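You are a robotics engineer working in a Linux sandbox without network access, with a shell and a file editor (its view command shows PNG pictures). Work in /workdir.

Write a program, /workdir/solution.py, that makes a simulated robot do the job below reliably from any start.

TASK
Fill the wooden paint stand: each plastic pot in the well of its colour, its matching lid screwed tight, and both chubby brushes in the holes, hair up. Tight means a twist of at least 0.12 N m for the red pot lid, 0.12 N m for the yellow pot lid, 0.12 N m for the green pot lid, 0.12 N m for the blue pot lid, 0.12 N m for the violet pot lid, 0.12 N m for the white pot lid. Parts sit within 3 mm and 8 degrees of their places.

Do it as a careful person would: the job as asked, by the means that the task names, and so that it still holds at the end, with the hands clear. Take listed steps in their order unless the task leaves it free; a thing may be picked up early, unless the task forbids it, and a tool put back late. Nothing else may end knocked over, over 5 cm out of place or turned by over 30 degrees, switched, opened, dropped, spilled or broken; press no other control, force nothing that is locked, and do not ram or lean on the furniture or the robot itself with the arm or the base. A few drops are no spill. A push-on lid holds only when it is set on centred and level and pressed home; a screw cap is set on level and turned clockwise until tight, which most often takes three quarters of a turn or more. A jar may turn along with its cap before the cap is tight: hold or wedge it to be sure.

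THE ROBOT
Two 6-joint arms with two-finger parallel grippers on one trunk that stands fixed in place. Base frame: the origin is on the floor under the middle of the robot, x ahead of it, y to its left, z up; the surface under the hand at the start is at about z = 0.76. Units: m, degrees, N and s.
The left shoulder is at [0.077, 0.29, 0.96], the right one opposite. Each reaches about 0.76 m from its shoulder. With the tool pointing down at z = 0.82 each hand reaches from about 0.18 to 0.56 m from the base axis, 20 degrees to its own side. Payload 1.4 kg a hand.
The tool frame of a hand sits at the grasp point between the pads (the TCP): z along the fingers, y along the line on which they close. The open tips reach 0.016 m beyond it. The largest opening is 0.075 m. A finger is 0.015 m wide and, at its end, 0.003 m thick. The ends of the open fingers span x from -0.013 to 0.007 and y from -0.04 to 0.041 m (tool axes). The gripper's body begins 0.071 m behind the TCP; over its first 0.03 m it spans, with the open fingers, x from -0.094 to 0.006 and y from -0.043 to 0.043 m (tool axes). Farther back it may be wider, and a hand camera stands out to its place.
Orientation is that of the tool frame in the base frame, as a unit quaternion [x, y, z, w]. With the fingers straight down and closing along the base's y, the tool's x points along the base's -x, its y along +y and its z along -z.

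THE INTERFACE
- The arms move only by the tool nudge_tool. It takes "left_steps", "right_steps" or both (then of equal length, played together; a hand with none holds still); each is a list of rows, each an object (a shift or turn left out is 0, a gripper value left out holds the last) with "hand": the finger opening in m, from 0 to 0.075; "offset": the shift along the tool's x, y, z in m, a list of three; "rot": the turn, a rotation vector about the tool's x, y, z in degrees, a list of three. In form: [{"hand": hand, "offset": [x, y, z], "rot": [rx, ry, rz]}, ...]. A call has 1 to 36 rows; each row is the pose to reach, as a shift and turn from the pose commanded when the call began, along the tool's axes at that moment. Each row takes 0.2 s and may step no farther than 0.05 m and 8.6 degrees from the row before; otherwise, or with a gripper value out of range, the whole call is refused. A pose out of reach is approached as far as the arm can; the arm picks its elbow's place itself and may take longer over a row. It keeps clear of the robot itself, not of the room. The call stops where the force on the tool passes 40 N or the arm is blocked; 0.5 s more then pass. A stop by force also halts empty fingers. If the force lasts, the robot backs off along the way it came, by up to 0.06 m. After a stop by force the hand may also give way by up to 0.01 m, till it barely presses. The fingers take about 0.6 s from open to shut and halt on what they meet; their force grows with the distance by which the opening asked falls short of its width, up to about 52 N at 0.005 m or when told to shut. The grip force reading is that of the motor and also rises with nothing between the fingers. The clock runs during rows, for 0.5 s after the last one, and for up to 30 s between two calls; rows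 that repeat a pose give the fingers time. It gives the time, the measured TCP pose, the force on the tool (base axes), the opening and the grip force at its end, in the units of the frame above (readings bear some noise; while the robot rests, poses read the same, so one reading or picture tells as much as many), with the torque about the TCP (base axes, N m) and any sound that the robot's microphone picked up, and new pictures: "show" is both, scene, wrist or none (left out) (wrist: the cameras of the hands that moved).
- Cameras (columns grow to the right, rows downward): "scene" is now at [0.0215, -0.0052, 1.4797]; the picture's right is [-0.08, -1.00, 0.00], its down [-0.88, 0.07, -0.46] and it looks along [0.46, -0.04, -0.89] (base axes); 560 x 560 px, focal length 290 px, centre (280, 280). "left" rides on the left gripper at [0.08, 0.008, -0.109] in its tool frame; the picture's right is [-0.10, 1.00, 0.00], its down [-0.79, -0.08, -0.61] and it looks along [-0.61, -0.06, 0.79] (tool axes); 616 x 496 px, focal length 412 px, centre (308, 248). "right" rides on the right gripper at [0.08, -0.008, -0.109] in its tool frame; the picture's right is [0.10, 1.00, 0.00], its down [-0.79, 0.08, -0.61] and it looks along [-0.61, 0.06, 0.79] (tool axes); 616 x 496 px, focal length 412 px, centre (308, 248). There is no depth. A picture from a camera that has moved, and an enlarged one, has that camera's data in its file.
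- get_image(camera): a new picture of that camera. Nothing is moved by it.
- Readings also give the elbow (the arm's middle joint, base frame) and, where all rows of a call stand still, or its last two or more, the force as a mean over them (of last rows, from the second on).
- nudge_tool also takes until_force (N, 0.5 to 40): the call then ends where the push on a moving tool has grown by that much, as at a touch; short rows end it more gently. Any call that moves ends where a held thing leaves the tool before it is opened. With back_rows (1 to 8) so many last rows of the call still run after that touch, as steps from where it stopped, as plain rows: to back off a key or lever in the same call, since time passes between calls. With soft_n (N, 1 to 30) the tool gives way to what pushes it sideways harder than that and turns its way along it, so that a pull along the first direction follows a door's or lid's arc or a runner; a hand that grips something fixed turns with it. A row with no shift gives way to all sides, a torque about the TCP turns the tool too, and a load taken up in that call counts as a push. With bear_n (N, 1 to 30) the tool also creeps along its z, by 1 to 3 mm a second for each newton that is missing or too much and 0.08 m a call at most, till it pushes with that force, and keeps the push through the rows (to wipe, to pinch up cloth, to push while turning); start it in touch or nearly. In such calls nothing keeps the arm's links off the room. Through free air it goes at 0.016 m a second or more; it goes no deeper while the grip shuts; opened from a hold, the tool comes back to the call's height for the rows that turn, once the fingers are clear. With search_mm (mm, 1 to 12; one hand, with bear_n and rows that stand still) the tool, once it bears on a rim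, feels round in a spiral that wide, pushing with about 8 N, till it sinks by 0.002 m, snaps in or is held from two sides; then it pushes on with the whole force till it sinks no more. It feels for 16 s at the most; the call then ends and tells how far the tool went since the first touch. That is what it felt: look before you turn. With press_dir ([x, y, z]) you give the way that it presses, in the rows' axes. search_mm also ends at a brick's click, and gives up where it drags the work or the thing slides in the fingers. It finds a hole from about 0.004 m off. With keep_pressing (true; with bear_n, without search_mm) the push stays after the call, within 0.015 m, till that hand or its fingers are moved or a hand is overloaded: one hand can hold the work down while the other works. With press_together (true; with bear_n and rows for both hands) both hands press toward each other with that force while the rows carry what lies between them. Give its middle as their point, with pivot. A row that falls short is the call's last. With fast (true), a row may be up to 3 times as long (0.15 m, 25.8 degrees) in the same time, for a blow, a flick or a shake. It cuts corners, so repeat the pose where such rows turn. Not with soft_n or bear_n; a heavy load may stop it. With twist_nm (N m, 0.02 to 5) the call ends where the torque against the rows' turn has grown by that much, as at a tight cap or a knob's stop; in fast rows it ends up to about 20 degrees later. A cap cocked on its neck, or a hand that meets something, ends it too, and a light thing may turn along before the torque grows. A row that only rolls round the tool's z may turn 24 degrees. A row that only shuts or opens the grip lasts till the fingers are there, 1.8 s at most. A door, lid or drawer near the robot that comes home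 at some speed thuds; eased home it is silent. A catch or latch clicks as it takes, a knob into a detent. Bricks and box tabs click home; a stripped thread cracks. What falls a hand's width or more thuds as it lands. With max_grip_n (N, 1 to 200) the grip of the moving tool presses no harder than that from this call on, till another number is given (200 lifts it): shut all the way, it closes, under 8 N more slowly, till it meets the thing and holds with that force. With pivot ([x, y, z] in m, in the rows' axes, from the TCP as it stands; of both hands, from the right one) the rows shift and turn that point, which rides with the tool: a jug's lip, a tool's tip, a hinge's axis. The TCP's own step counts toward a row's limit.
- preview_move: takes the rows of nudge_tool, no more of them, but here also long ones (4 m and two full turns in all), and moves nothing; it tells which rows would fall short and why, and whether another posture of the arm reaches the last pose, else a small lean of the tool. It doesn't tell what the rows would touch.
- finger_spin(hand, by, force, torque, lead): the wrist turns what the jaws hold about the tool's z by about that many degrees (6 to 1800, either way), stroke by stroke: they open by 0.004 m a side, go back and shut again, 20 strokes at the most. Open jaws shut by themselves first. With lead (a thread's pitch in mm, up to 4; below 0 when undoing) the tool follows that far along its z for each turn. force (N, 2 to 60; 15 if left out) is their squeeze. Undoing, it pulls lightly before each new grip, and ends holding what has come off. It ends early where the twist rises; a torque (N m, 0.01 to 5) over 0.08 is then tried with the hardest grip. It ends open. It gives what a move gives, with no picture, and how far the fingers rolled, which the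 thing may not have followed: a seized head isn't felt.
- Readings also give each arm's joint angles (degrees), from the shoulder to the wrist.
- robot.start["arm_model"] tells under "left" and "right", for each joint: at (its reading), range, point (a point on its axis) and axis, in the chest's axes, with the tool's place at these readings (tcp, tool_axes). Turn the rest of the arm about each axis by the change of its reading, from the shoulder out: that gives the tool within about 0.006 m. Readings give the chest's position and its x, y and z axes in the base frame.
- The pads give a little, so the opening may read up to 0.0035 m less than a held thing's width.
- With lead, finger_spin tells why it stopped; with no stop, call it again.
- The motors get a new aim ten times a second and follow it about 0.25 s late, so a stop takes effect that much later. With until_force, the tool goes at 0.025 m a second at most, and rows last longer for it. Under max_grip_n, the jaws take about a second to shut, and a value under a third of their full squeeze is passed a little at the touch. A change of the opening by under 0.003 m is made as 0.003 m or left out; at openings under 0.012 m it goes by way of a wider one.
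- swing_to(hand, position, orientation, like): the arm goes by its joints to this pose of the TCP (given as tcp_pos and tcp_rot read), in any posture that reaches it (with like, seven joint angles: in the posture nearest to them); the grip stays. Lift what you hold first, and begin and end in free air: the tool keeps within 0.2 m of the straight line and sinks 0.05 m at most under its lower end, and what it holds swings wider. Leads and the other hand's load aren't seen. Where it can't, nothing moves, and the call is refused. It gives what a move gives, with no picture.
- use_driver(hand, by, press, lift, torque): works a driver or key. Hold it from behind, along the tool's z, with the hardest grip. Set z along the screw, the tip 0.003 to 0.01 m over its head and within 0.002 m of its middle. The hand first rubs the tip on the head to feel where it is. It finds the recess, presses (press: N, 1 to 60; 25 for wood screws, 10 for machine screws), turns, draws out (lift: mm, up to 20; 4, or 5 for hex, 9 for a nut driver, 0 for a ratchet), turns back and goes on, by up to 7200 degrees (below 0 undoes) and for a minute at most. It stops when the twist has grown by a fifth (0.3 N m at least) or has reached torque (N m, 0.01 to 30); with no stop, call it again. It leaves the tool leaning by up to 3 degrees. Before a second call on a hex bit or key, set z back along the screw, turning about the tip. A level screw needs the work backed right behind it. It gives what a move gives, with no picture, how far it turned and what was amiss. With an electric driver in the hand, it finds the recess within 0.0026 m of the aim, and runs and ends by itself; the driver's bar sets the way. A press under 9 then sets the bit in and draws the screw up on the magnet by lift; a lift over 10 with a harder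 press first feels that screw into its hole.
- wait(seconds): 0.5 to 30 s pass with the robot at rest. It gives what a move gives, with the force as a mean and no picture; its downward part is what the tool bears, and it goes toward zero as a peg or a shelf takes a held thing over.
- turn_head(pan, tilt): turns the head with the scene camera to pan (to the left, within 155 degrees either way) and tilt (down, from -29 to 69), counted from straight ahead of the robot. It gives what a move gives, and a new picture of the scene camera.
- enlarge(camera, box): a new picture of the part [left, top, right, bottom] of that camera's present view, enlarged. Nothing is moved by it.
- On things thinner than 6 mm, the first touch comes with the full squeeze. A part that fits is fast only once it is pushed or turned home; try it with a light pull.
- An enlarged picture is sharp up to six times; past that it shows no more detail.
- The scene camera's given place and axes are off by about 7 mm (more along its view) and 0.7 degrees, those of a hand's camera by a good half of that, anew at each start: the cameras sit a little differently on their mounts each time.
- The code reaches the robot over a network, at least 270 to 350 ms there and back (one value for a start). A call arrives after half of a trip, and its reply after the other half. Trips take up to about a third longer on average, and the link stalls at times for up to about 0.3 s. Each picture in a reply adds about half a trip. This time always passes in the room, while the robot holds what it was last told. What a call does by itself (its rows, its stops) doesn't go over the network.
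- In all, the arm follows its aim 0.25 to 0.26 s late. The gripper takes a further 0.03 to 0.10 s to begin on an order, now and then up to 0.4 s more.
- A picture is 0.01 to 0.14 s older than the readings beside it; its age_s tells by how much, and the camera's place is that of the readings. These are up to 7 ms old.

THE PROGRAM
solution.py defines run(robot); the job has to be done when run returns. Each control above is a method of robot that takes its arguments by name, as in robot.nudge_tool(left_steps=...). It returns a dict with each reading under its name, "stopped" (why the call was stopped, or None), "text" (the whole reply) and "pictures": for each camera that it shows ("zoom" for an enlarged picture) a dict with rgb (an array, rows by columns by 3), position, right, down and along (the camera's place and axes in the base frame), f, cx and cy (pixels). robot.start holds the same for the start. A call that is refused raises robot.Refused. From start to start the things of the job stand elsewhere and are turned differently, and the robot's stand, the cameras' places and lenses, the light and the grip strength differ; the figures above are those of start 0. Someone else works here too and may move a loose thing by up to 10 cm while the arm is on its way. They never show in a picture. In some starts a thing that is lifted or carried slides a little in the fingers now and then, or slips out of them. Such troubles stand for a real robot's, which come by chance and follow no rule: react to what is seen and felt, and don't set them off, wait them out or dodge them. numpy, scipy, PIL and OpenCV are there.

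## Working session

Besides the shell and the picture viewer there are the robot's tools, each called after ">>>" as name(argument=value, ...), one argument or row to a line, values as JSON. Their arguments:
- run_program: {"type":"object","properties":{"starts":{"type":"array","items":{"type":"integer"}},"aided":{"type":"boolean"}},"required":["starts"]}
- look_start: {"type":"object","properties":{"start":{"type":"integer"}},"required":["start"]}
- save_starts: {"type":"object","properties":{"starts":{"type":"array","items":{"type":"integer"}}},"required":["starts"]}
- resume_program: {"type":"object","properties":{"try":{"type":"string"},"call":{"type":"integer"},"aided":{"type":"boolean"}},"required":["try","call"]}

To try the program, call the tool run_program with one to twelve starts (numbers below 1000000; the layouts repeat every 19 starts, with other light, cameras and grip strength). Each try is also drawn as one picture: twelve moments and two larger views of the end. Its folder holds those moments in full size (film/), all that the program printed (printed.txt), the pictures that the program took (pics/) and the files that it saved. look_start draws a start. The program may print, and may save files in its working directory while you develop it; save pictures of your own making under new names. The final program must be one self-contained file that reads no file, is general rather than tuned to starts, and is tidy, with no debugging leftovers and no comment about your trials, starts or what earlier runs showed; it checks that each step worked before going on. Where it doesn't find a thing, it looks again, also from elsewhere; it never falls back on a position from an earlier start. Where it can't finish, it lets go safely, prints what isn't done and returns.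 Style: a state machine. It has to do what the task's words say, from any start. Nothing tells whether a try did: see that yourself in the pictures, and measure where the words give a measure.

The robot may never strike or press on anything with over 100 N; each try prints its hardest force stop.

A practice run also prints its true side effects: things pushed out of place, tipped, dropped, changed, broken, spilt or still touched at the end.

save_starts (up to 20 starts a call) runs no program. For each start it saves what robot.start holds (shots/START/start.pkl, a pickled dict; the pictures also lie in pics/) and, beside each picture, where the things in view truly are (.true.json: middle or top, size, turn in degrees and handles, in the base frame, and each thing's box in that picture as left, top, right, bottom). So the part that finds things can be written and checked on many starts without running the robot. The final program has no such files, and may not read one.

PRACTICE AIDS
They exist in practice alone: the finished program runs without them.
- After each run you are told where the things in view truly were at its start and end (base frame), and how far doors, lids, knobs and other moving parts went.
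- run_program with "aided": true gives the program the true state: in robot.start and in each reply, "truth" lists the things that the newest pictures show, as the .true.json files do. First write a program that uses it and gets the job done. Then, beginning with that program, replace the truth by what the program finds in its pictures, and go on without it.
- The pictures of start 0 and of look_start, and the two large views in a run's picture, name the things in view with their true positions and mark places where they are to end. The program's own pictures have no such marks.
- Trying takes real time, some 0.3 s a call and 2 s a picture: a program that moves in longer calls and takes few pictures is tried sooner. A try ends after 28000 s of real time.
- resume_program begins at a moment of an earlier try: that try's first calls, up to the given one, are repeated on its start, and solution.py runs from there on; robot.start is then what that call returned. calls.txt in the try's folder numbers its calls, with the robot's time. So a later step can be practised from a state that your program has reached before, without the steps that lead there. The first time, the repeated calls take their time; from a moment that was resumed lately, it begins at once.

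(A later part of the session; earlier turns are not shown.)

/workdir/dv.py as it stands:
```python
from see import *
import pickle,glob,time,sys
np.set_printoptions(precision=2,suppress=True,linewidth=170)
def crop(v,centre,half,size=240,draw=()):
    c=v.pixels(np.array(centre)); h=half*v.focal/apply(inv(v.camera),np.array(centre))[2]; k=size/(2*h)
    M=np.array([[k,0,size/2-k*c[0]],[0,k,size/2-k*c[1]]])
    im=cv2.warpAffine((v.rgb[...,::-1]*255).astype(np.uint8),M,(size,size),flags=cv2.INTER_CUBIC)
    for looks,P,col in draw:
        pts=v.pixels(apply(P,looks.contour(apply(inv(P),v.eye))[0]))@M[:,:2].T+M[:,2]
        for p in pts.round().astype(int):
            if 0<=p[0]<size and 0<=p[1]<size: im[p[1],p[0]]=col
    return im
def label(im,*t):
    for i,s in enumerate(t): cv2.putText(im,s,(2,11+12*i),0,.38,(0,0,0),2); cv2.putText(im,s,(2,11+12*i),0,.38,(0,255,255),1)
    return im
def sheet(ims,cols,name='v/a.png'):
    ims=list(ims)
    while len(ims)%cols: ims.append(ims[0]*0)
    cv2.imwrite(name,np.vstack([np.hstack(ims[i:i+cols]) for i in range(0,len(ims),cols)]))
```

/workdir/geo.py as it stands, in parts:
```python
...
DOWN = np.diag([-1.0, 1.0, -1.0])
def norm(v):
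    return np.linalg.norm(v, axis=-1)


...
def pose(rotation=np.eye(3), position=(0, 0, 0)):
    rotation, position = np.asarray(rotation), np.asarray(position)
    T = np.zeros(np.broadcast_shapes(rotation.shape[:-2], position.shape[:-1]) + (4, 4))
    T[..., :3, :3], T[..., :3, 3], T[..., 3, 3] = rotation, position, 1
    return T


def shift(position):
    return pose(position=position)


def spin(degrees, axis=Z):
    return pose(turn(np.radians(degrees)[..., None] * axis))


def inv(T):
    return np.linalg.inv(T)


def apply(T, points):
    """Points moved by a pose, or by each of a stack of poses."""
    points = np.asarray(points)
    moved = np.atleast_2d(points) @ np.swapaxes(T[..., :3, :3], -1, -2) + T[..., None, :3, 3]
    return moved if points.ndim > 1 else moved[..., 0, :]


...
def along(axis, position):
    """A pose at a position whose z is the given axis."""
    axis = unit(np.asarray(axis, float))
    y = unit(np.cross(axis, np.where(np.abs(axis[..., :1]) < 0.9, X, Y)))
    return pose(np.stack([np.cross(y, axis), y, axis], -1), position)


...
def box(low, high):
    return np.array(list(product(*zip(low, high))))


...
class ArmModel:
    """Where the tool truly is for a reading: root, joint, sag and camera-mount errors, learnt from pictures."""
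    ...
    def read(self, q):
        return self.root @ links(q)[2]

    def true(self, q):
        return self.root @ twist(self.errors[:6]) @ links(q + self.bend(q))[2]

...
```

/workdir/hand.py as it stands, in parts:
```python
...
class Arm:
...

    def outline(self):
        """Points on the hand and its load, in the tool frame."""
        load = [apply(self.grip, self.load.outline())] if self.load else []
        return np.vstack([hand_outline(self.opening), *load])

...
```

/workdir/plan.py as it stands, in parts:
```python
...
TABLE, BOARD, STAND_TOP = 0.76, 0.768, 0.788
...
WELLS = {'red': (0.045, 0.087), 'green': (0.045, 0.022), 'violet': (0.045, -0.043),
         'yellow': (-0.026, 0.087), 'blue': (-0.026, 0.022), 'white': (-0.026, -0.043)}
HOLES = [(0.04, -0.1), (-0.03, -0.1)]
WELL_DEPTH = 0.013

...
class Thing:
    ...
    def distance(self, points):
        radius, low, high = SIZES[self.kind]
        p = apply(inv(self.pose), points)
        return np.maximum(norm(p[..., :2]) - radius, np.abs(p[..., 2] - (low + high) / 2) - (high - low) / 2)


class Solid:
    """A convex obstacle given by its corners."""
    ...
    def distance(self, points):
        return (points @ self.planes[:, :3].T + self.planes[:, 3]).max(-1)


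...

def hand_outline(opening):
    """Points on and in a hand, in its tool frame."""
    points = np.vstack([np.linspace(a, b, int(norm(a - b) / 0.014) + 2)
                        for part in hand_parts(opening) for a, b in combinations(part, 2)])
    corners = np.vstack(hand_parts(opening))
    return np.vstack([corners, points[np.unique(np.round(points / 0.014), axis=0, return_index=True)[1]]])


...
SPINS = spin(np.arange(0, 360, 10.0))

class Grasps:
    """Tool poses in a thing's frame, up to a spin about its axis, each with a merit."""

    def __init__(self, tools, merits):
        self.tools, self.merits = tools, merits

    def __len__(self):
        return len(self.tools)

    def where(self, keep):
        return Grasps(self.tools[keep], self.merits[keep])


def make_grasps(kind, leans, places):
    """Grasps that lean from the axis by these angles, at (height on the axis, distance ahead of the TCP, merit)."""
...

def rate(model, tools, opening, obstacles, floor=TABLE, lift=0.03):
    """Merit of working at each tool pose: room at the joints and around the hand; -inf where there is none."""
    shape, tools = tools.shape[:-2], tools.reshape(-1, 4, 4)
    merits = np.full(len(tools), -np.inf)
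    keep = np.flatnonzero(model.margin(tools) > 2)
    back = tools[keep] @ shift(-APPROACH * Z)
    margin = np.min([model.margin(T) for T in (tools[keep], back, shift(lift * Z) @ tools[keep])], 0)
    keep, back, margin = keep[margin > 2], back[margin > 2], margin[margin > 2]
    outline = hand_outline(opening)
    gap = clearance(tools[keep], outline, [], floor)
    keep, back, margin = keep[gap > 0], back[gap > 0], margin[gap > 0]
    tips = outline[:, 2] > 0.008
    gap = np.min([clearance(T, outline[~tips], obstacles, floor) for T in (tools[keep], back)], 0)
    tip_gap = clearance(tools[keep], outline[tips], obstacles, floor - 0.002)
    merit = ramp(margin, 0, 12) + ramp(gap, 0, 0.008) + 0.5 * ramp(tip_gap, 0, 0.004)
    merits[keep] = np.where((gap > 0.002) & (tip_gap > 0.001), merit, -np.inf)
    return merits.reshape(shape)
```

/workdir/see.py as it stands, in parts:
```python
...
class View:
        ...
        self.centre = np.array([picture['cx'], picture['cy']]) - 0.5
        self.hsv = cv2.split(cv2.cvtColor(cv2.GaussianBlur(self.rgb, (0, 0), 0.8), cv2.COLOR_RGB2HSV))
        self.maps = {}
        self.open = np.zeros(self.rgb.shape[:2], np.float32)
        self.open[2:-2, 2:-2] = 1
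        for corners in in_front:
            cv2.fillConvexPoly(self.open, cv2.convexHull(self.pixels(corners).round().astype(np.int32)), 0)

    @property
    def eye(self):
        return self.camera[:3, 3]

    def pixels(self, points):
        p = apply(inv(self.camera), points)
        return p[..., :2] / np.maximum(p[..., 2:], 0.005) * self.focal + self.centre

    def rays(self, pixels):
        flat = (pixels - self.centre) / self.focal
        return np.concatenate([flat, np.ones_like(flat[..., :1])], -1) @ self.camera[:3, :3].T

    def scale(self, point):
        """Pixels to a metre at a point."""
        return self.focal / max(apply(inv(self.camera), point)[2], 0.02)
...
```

View /workdir/v/a.png

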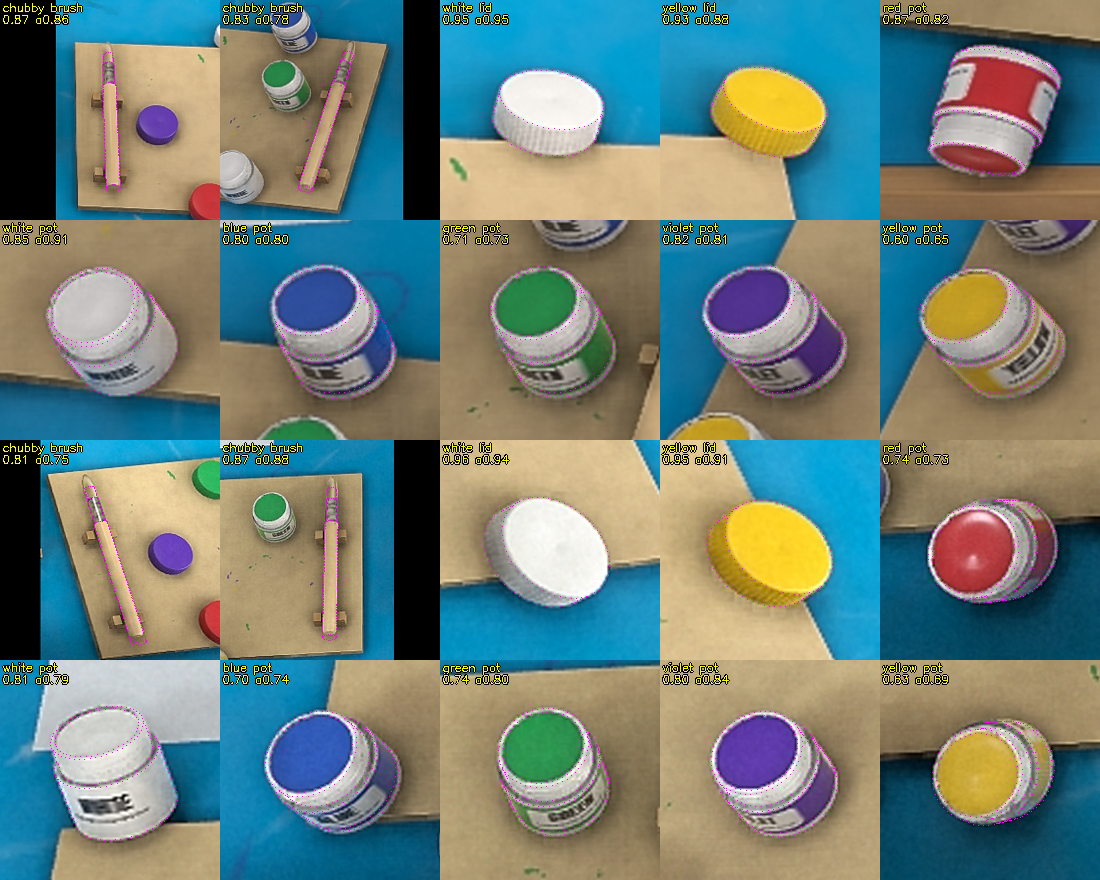

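```bash
cd /workdir; mkdir -p old/v2; cp geo.py plan.py hand.py see.py exp.py old/v2/
python3 - <<'E'
import re
p=open('plan.py').read()
p=p.replace('''def hand_outline(opening):
    """Points on and in a hand, in its tool frame."""
    points = np.vstack([np.linspace(a, b, int(norm(a - b) / 0.014) + 2)
                        for part in hand_parts(opening) for a, b in combinations(part, 2)])
    corners = np.vstack(hand_parts(opening))
''','''def filled(corners, step):
    """Points on and in a convex part."""
    return np.vstack([np.linspace(a, b, int(norm(a - b) / step) + 2) for a, b in combinations(corners, 2)])


def hand_outline(opening):
    """Points on and in a hand, in its tool frame."""
    points = np.vstack([filled(part, 0.014) for part in hand_parts(opening)])
    corners = np.vstack(hand_parts(opening))
''')
p=p.replace('''    def outline(self):
        """Points on its surface''','''    @property
    def opening(self):
        """How wide the fingers open for it."""
        return 2 * self.radius + 0.016

    def outline(self):
        """Points on its surface''')
i=p.index('class Grasps'); j=p.index('def rate(')
p=p[:i]+'''def make_grasps(kind, places):
    """Tool poses in a thing's frame, up to a spin about its axis, and their merits.

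    They lean every way from the axis, at places given as (height on the axis, distance ahead of the TCP, merit).
    """
    tools, merits = [], []
    palm = [Solid(part) for part in hand_parts(0)[4:]]
    outline = Thing(kind, None, None).outline()
    for lean, (height, ahead, merit) in product(np.arange(-180, 180, 7.5), places):
        tool = pose(DOWN, height * Z) @ spin(lean, Y) @ shift(-ahead * Z)
        if min(part.distance(apply(inv(tool), outline)).min() for part in palm) > 0.008:
            tools.append(tool)
            merits.append(merit - 0.3 * abs(np.sin(np.radians(lean))) * (kind != 'brush'))
    return np.array(tools), np.array(merits)


GRASPS = {
    'pot': make_grasps('pot', [(-0.008, 0.008, -0.1), (-0.002, 0.008, 0)]),
    'lid': make_grasps('lid', [(h, 0.01, -30 * abs(h - 0.002)) for h in (-0.002, 0, 0.002, 0.004)]),
    'jar': make_grasps('jar', [(-0.008, 0.008, -0.1), (0.015, 0.009, 0)]),
    'brush': make_grasps('brush', [(h, a, -20 * abs(a - 0.006) - 3 * abs(h))
                                   for h in (-0.045, -0.02, 0.005, 0.025) for a in (0.006, 0.012)]),
}


'''+p[j:]
p=p.replace("WELL_DEPTH = 0.013","WELL_DEPTH, HOLE_DEPTH = 0.013, 0.02")
open('plan.py','w').write(p)
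E
cat > t14.py <<'E'
# offline feasibility of the plans over all layouts
from dv import *
import json
M={s:ArmModel([.06,.3*g,.96],np.eye(4)) for s,g in (('L',1),('R',-1))}
def merits(m,th,P,obs,floor=TABLE):
    g,w=GRASPS[th.kind]
    return rate(m,P@SPINS[None]@g[:,None],th.opening,obs,floor).max(1)
def desc(kind,i):
    g=GRASPS[kind][0][i]; z=g[:3,2]; lean=np.degrees(np.arctan2(-z[0],-z[2])); 
    h=(g[:3,3]-g[0,3]/z[0]*z)[2] if abs(z[0])>.01 else g[2,3]
    return '%d/%.0f'%(lean,h*1e3)
for k in range(19):
    T=json.load(open(f'shots/{k}/pics/000_scene.true.json'))['things']
    st=[t for t in T if t['name']=='paint stand']
    if not st: print(k,'no stand'); continue
    S=shift([*st[0]['centre'][:2],.788])@spin(float(st[0]['yaw']))
    things=[]
    for t in T:
        n=t['name']; kind='brush' if 'chubby' in n else 'pot' if n.endswith('paint pot') else 'lid' if n.endswith('pot lid') else None
        if kind=='brush':
            az=np.radians(t['yaw']+90); things.append(Thing(kind,n.split()[0],along([np.cos(az),np.sin(az),0],t['centre'])))
    obs=[Solid(apply(S,box((-.075,-.125,-.028),(.075,.125,0)))),Solid(apply(S,box((.13,-.7,-.028),(.5,.7,.012))))]
    jars=[Thing('jar',c,S@shift([*w,.006])) for c,w in WELLS.items()]
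    out='%d %s yaw %.0f:'%(k,S[:2,3],st[0]['yaw'])
    for th in things:
        for hi,h in enumerate(HOLES):
            G=S@shift([*h,.078-HOLE_DEPTH]); o=obs+jars+([Thing('brush','',S@shift([*HOLES[0],.058]))] if hi else [])
            out+='\n   y%+.2f h%d'%(th.pose[1,3],hi)
            for s,m in M.items():
                a,b=merits(m,th,th.pose,obs+jars,BOARD),merits(m,th,G,o)
                i=(a+b).argmax(); j=b.argmax()
                out+=' | %s pick %.1f goal %.1f(%s) both %.1f(%s)'%(s,a.max(),b.max(),desc('brush',j),(a+b).max(),desc('brush',i))
    print(out)
E
time python3 t14.py
```

```text
0 [ 0.41 -0.05] yaw -90:
   y+0.13 h0 | L pick 2.5 goal 2.5(-82/25) both 5.0(-82/25) | R pick 2.5 goal 2.5(-67/-20) both 4.6(-75/5)
   y+0.13 h1 | L pick 2.5 goal 2.5(-82/25) both 5.0(-82/25) | R pick 2.5 goal 2.5(-75/5) both 4.8(-75/5)
   y-0.24 h0 | L pick -inf goal 2.5(-82/25) both -inf(-180/-51) | R pick -inf goal 2.5(-67/-20) both -inf(-180/-51)
   y-0.24 h1 | L pick -inf goal 2.5(-82/25) both -inf(-180/-51) | R pick -inf goal 2.5(-75/5) both -inf(-180/-51)
1 [ 0.47 -0.1 ] yaw -90:
   y+0.07 h0 | L pick 2.5 goal 2.5(-82/25) both 5.0(-82/25) | R pick 2.5 goal 2.5(-75/25) both 4.3(-82/25)
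   y+0.07 h1 | L pick 2.5 goal 2.5(-82/25) both 5.0(-82/25) | R pick 2.5 goal 2.5(-75/5) both 4.8(-82/25)
   y-0.29 h0 | L pick -inf goal 2.5(-82/25) both -inf(-180/-51) | R pick -inf goal 2.5(-75/25) both -inf(-180/-51)
   y-0.29 h1 | L pick -inf goal 2.5(-82/25) both -inf(-180/-51) | R pick -inf goal 2.5(-75/5) both -inf(-180/-51)
2 [0.41 0.  ] yaw -90:
   y+0.19 h0 | L pick 2.5 goal 2.5(-82/25) both 5.0(-82/25) | R pick 2.5 goal 2.5(-75/25) both 3.5(-82/5)
   y+0.19 h1 | L pick 2.5 goal 2.5(-75/5) both 4.8(-75/5) | R pick 2.5 goal 2.5(-75/5) both 3.9(-82/5)
   y-0.18 h0 | L pick -inf goal 2.5(-82/25) both -inf(-180/-51) | R pick -inf goal 2.5(-75/25) both -inf(-180/-51)
   y-0.18 h1 | L pick -inf goal 2.5(-75/5) both -inf(-180/-51) | R pick -inf goal 2.5(-75/5) both -inf(-180/-51)
3 [0.41 0.05] yaw -90:
   y+0.24 h0 | L pick 2.5 goal 2.5(-75/5) both 5.0(-75/5) | R pick 2.5 goal 2.5(-75/5) both -inf(-180/-51)
   y+0.24 h1 | L pick 2.5 goal 2.5(-67/-20) both 4.9(-75/5) | R pick 2.5 goal 2.5(-82/25) both -inf(-180/-51)
   y-0.13 h0 | L pick -inf goal 2.5(-75/5) both -inf(-180/-51) | R pick -inf goal 2.5(-75/5) both -inf(-180/-51)
   y-0.13 h1 | L pick -inf goal 2.5(-67/-20) both -inf(-180/-51) | R pick -inf goal 2.5(-82/25) both -inf(-180/-51)
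4 [0.52 0.05] yaw -90:
   y+0.26 h0 | L pick 2.5 goal 2.5(-82/25) both 3.9(-82/5) | R pick 2.4 goal 2.5(-82/25) both -inf(-180/-51)
   y+0.26 h1 | L pick 2.5 goal 2.5(-82/25) both 3.9(-82/5) | R pick 2.4 goal 2.5(-82/25) both -inf(-180/-51)
   y-0.14 h0 | L pick -inf goal 2.5(-82/25) both -inf(-180/-51) | R pick -inf goal 2.5(-82/25) both -inf(-180/-51)
   y-0.14 h1 | L pick -inf goal 2.5(-82/25) both -inf(-180/-51) | R pick -inf goal 2.5(-82/25) both -inf(-180/-51)
5 [ 0.36 -0.1 ] yaw -90:
   y+0.10 h0 | L pick 2.5 goal 2.5(-82/25) both 5.0(-82/25) | R pick 2.5 goal 2.5(-59/-20) both 4.4(-67/-20)
   y+0.10 h1 | L pick 2.5 goal 2.5(-82/25) both 5.0(-82/25) | R pick 2.5 goal 2.5(-67/-20) both 5.0(-67/-20)
   y-0.29 h0 | L pick -inf goal 2.5(-82/25) both -inf(-180/-51) | R pick -inf goal 2.5(-59/-20) both -inf(-180/-51)
   y-0.29 h1 | L pick -inf goal 2.5(-82/25) both -inf(-180/-51) | R pick -inf goal 2.5(-67/-20) both -inf(-180/-51)
6 no stand
7 [ 0.41 -0.05] yaw -90:
   y+0.13 h0 | L pick 2.5 goal 2.5(-82/25) both 5.0(-82/25) | R pick 2.5 goal 2.5(-67/-20) both -inf(-180/-51)
   y+0.13 h1 | L pick 2.5 goal 2.5(-82/25) both 5.0(-82/25) | R pick 2.5 goal 2.5(-75/5) both 3.8(-82/5)
   y-0.24 h0 | L pick -inf goal 2.5(-82/25) both -inf(-180/-51) | R pick -inf goal 2.5(-67/-20) both -inf(-180/-51)
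   y-0.24 h1 | L pick -inf goal 2.5(-82/25) both -inf(-180/-51) | R pick -inf goal 2.5(-75/5) both -inf(-180/-51)
8 [ 0.41 -0.05] yaw -90:
   y+0.13 h0 | L pick 2.5 goal 2.5(-82/25) both 5.0(-82/25) | R pick 2.5 goal 2.5(-67/-20) both -inf(-180/-51)
   y+0.13 h1 | L pick 2.5 goal 2.5(-82/25) both 5.0(-82/25) | R pick 2.5 goal 2.5(-75/5) both 3.9(-82/25)
   y-0.25 h0 | L pick -inf goal 2.5(-82/25) both -inf(-180/-51) | R pick -inf goal 2.5(-67/-20) both -inf(-180/-51)
   y-0.25 h1 | L pick -inf goal 2.5(-82/25) both -inf(-180/-51) | R pick -inf goal 2.5(-75/5) both -inf(-180/-51)
9 no stand
10 [0.47 0.  ] yaw -90:
   y+0.18 h0 | L pick 2.5 goal 2.5(-82/25) both 5.0(-82/25) | R pick 2.5 goal 2.5(-75/5) both -inf(-180/-51)
   y+0.18 h1 | L pick 2.5 goal 2.5(-82/25) both 5.0(-82/25) | R pick 2.5 goal 2.5(-82/25) both -inf(-180/-51)
   y-0.18 h0 | L pick -inf goal 2.5(-82/25) both -inf(-180/-51) | R pick -inf goal 2.5(-75/5) both -inf(-180/-51)
   y-0.18 h1 | L pick -inf goal 2.5(-82/25) both -inf(-180/-51) | R pick -inf goal 2.5(-82/25) both -inf(-180/-51)
11 [0.36 0.05] yaw -90:
   y+0.26 h0 | L pick 2.5 goal 2.5(-67/-20) both 5.0(-67/-20) | R pick 2.5 goal 2.5(-75/25) both -inf(-180/-51)
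   y+0.26 h1 | L pick 2.5 goal 2.5(-67/-20) both 5.0(-67/-20) | R pick 2.5 goal 2.5(-82/25) both 4.2(-82/25)
   y-0.16 h0 | L pick -inf goal 2.5(-67/-20) both -inf(-180/-51) | R pick -inf goal 2.5(-75/25) both -inf(-180/-51)
   y-0.16 h1 | L pick -inf goal 2.5(-67/-20) both -inf(-180/-51) | R pick -inf goal 2.5(-82/25) both -inf(-180/-51)
12 [0.47 0.05] yaw -90:
   y+0.24 h0 | L pick 2.5 goal 2.5(-82/25) both 5.0(-82/25) | R pick 2.5 goal 2.5(-82/25) both -inf(-180/-51)
   y+0.24 h1 | L pick 2.5 goal 2.5(-75/5) both 4.7(-82/25) | R pick 2.5 goal 2.5(-82/25) both -inf(-180/-51)
   y-0.14 h0 | L pick -inf goal 2.5(-82/25) both -inf(-180/-51) | R pick -inf goal 2.5(-82/25) both -inf(-180/-51)
   y-0.14 h1 | L pick -inf goal 2.5(-75/5) both -inf(-180/-51) | R pick -inf goal 2.5(-82/25) both -inf(-180/-51)
13 [ 0.47 -0.1 ] yaw -90:
   y+0.10 h0 | L pick 2.5 goal 2.5(-82/25) both 5.0(-82/25) | R pick 2.5 goal 2.5(-75/25) both 3.5(-82/5)
   y+0.10 h1 | L pick 2.5 goal 2.5(-82/25) both 5.0(-82/25) | R pick 2.5 goal 2.5(-75/5) both 3.8(-82/5)
   y-0.28 h0 | L pick -inf goal 2.5(-82/25) both -inf(-180/-51) | R pick -inf goal 2.5(-75/25) both -inf(-180/-51)
   y-0.28 h1 | L pick -inf goal 2.5(-82/25) both -inf(-180/-51) | R pick -inf goal 2.5(-75/5) both -inf(-180/-51)
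14 [ 0.41 -0.05] yaw -90:
   y+0.14 h0 | L pick 2.5 goal 2.5(-82/25) both 5.0(-82/25) | R pick 2.5 goal 2.5(-67/-20) both 5.0(-67/-20)
   y+0.14 h1 | L pick 2.5 goal 2.5(-82/25) both 5.0(-82/25) | R pick 2.5 goal 2.5(-75/5) both 5.0(-75/5)
   y-0.24 h0 | L pick -inf goal 2.5(-82/25) both -inf(-180/-51) | R pick -inf goal 2.5(-67/-20) both -inf(-180/-51)
   y-0.24 h1 | L pick -inf goal 2.5(-82/25) both -inf(-180/-51) | R pick -inf goal 2.5(-75/5) both -inf(-180/-51)
15 [ 0.41 -0.05] yaw -90:
   y+0.14 h0 | L pick 2.5 goal 2.5(-82/25) both 5.0(-82/25) | R pick 2.5 goal 2.5(-67/-20) both 4.6(-75/5)
   y+0.14 h1 | L pick 2.5 goal 2.5(-82/25) both 5.0(-82/25) | R pick 2.5 goal 2.5(-75/5) both 4.8(-75/5)
   y-0.23 h0 | L pick -inf goal 2.5(-82/25) both -inf(-180/-51) | R pick -inf goal 2.5(-67/-20) both -inf(-180/-51)
   y-0.23 h1 | L pick -inf goal 2.5(-82/25) both -inf(-180/-51) | R pick -inf goal 2.5(-75/5) both -inf(-180/-51)
16 no stand
17 [0.41 0.  ] yaw -90:
   y+0.21 h0 | L pick 2.5 goal 2.5(-82/25) both 5.0(-82/25) | R pick 2.5 goal 2.5(-75/25) both -inf(-180/-51)
   y+0.21 h1 | L pick 2.5 goal 2.5(-75/5) both 5.0(-75/5) | R pick 2.5 goal 2.5(-75/5) both -inf(-180/-51)
   y-0.19 h0 | L pick -inf goal 2.5(-82/25) both -inf(-180/-51) | R pick -inf goal 2.5(-75/25) both -inf(-180/-51)
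   y-0.19 h1 | L pick -inf goal 2.5(-75/5) both -inf(-180/-51) | R pick -inf goal 2.5(-75/5) both -inf(-180/-51)
18 [ 0.52 -0.05] yaw -90:
   y+0.13 h0 | L pick 2.5 goal 2.5(-82/25) both 4.6(-89/25) | R pick 2.5 goal 2.5(-75/5) both -inf(-180/-51)
   y+0.13 h1 | L pick 2.5 goal 2.5(-82/25) both 4.4(-82/25) | R pick 2.5 goal 2.5(-82/25) both -inf(-180/-51)
   y-0.23 h0 | L pick -inf goal 2.5(-82/25) both -inf(-180/-51) | R pick -inf goal 2.5(-75/5) both -inf(-180/-51)
   y-0.23 h1 | L pick -inf goal 2.5(-82/25) both -inf(-180/-51) | R pick -inf goal 2.5(-82/25) both -inf(-180/-51)
real	0m35.498s
user	0m58.206s
sys	0m0.649s
```

```bash
cd /workdir; sed -i "s/@spin(float(st\[0\]\['yaw'\]))//; s/for k in range(19):/for k in (0,3,4,5,11,13,18):/; s/ yaw %.0f:'%(k,S\[:2,3\],st\[0\]\['yaw'\])/'%(k,S[:2,3])/" t14.py; sed -i "s/' | %s pick %.1f goal %.1f(%s) both %.1f(%s)'/' | %s %.1f %.1f(%s) both %.1f(%s)'/" t14.py; OMP_NUM_THREADS=1 python3 t14.py | sed 's/-inf(-180\/-51)/no/g'
```

```text
0 [ 0.41 -0.05]
   y+0.13 h0 | L 2.5 2.5(-82/25) both 5.0(-82/25) | R 2.5 2.5(-82/25) both 4.6(-82/25)
   y+0.13 h1 | L 2.5 2.5(-82/25) both 5.0(-82/25) | R 2.5 2.5(-67/-20) both 4.0(-82/25)
   y-0.24 h0 | L 2.5 2.5(-82/25) both no | R 2.5 2.5(-82/25) both 5.0(-82/25)
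   y-0.24 h1 | L 2.5 2.5(-82/25) both 4.7(-89/25) | R 2.5 2.5(-67/-20) both 4.8(-75/5)
3 [0.41 0.05]
   y+0.24 h0 | L 2.5 2.5(-82/25) both 5.0(-82/25) | R 2.5 2.5(-82/25) both no
   y+0.24 h1 | L 2.5 2.5(-82/25) both 5.0(-82/25) | R 2.5 2.5(-82/25) both no
   y-0.13 h0 | L 2.5 2.5(-82/25) both 5.0(-82/25) | R 2.5 2.5(-82/25) both 5.0(-82/25)
   y-0.13 h1 | L 2.5 2.5(-82/25) both 5.0(-82/25) | R 2.5 2.5(-82/25) both 5.0(-82/25)
4 [0.52 0.05]
   y+0.26 h0 | L 2.5 2.5(-82/25) both 3.9(-82/5) | R 2.4 2.5(-82/25) both no
   y+0.26 h1 | L 2.5 2.5(-82/25) both 4.7(-89/25) | R 2.4 2.5(-82/25) both no
   y-0.14 h0 | L 2.5 2.5(-82/25) both no | R 2.5 2.5(-82/25) both 4.9(-89/25)
   y-0.14 h1 | L 2.5 2.5(-82/25) both no | R 2.5 2.5(-82/25) both 4.3(-82/5)
5 [ 0.36 -0.1 ]
   y+0.10 h0 | L 2.5 2.5(-75/5) both 5.0(-75/5) | R 2.5 2.5(-75/25) both 5.0(-67/-20)
   y+0.10 h1 | L 2.5 2.5(-82/25) both 5.0(-82/25) | R 2.5 2.5(-67/-20) both 5.0(-67/-20)
   y-0.29 h0 | L 2.5 2.5(-75/5) both 3.9(-82/25) | R 2.5 2.5(-75/25) both 5.0(-75/25)
   y-0.29 h1 | L 2.5 2.5(-82/25) both 4.9(-89/25) | R 2.5 2.5(-67/-20) both 5.0(-67/-20)
11 [0.36 0.05]
   y+0.26 h0 | L 2.5 2.5(-75/5) both 5.0(-75/5) | R 2.5 2.5(-82/25) both 4.2(-82/5)
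   y+0.26 h1 | L 2.5 2.5(-82/25) both 5.0(-82/25) | R 2.5 2.5(-75/5) both 3.8(-82/5)
   y-0.16 h0 | L 2.5 2.5(-75/5) both 5.0(-75/5) | R 2.5 2.5(-82/25) both 5.0(-82/25)
   y-0.16 h1 | L 2.5 2.5(-82/25) both 5.0(-82/25) | R 2.5 2.5(-75/5) both 5.0(-75/5)
13 [ 0.47 -0.1 ]
   y+0.10 h0 | L 2.5 2.5(-82/25) both 5.0(-82/25) | R 2.5 2.5(-82/25) both 3.9(-82/5)
   y+0.10 h1 | L 2.5 2.5(-82/25) both 5.0(-82/25) | R 2.5 2.5(-75/5) both 3.4(-82/5)
   y-0.28 h0 | L 2.5 2.5(-82/25) both no | R 2.5 2.5(-82/25) both 5.0(-82/25)
   y-0.28 h1 | L 2.5 2.5(-82/25) both no | R 2.5 2.5(-75/5) both 4.9(-82/25)
18 [ 0.52 -0.05]
   y+0.13 h0 | L 2.5 2.5(-82/25) both 4.4(-82/25) | R 2.5 2.5(-82/25) both no
   y+0.13 h1 | L 2.5 2.5(-82/25) both 4.9(-89/25) | R 2.5 2.5(-82/25) both no
   y-0.23 h0 | L 2.5 2.5(-82/25) both no | R 2.5 2.5(-82/25) both 4.4(-89/25)
   y-0.23 h1 | L 2.5 2.5(-82/25) both no | R 2.5 2.5(-82/25) both 4.4(-82/25)
```

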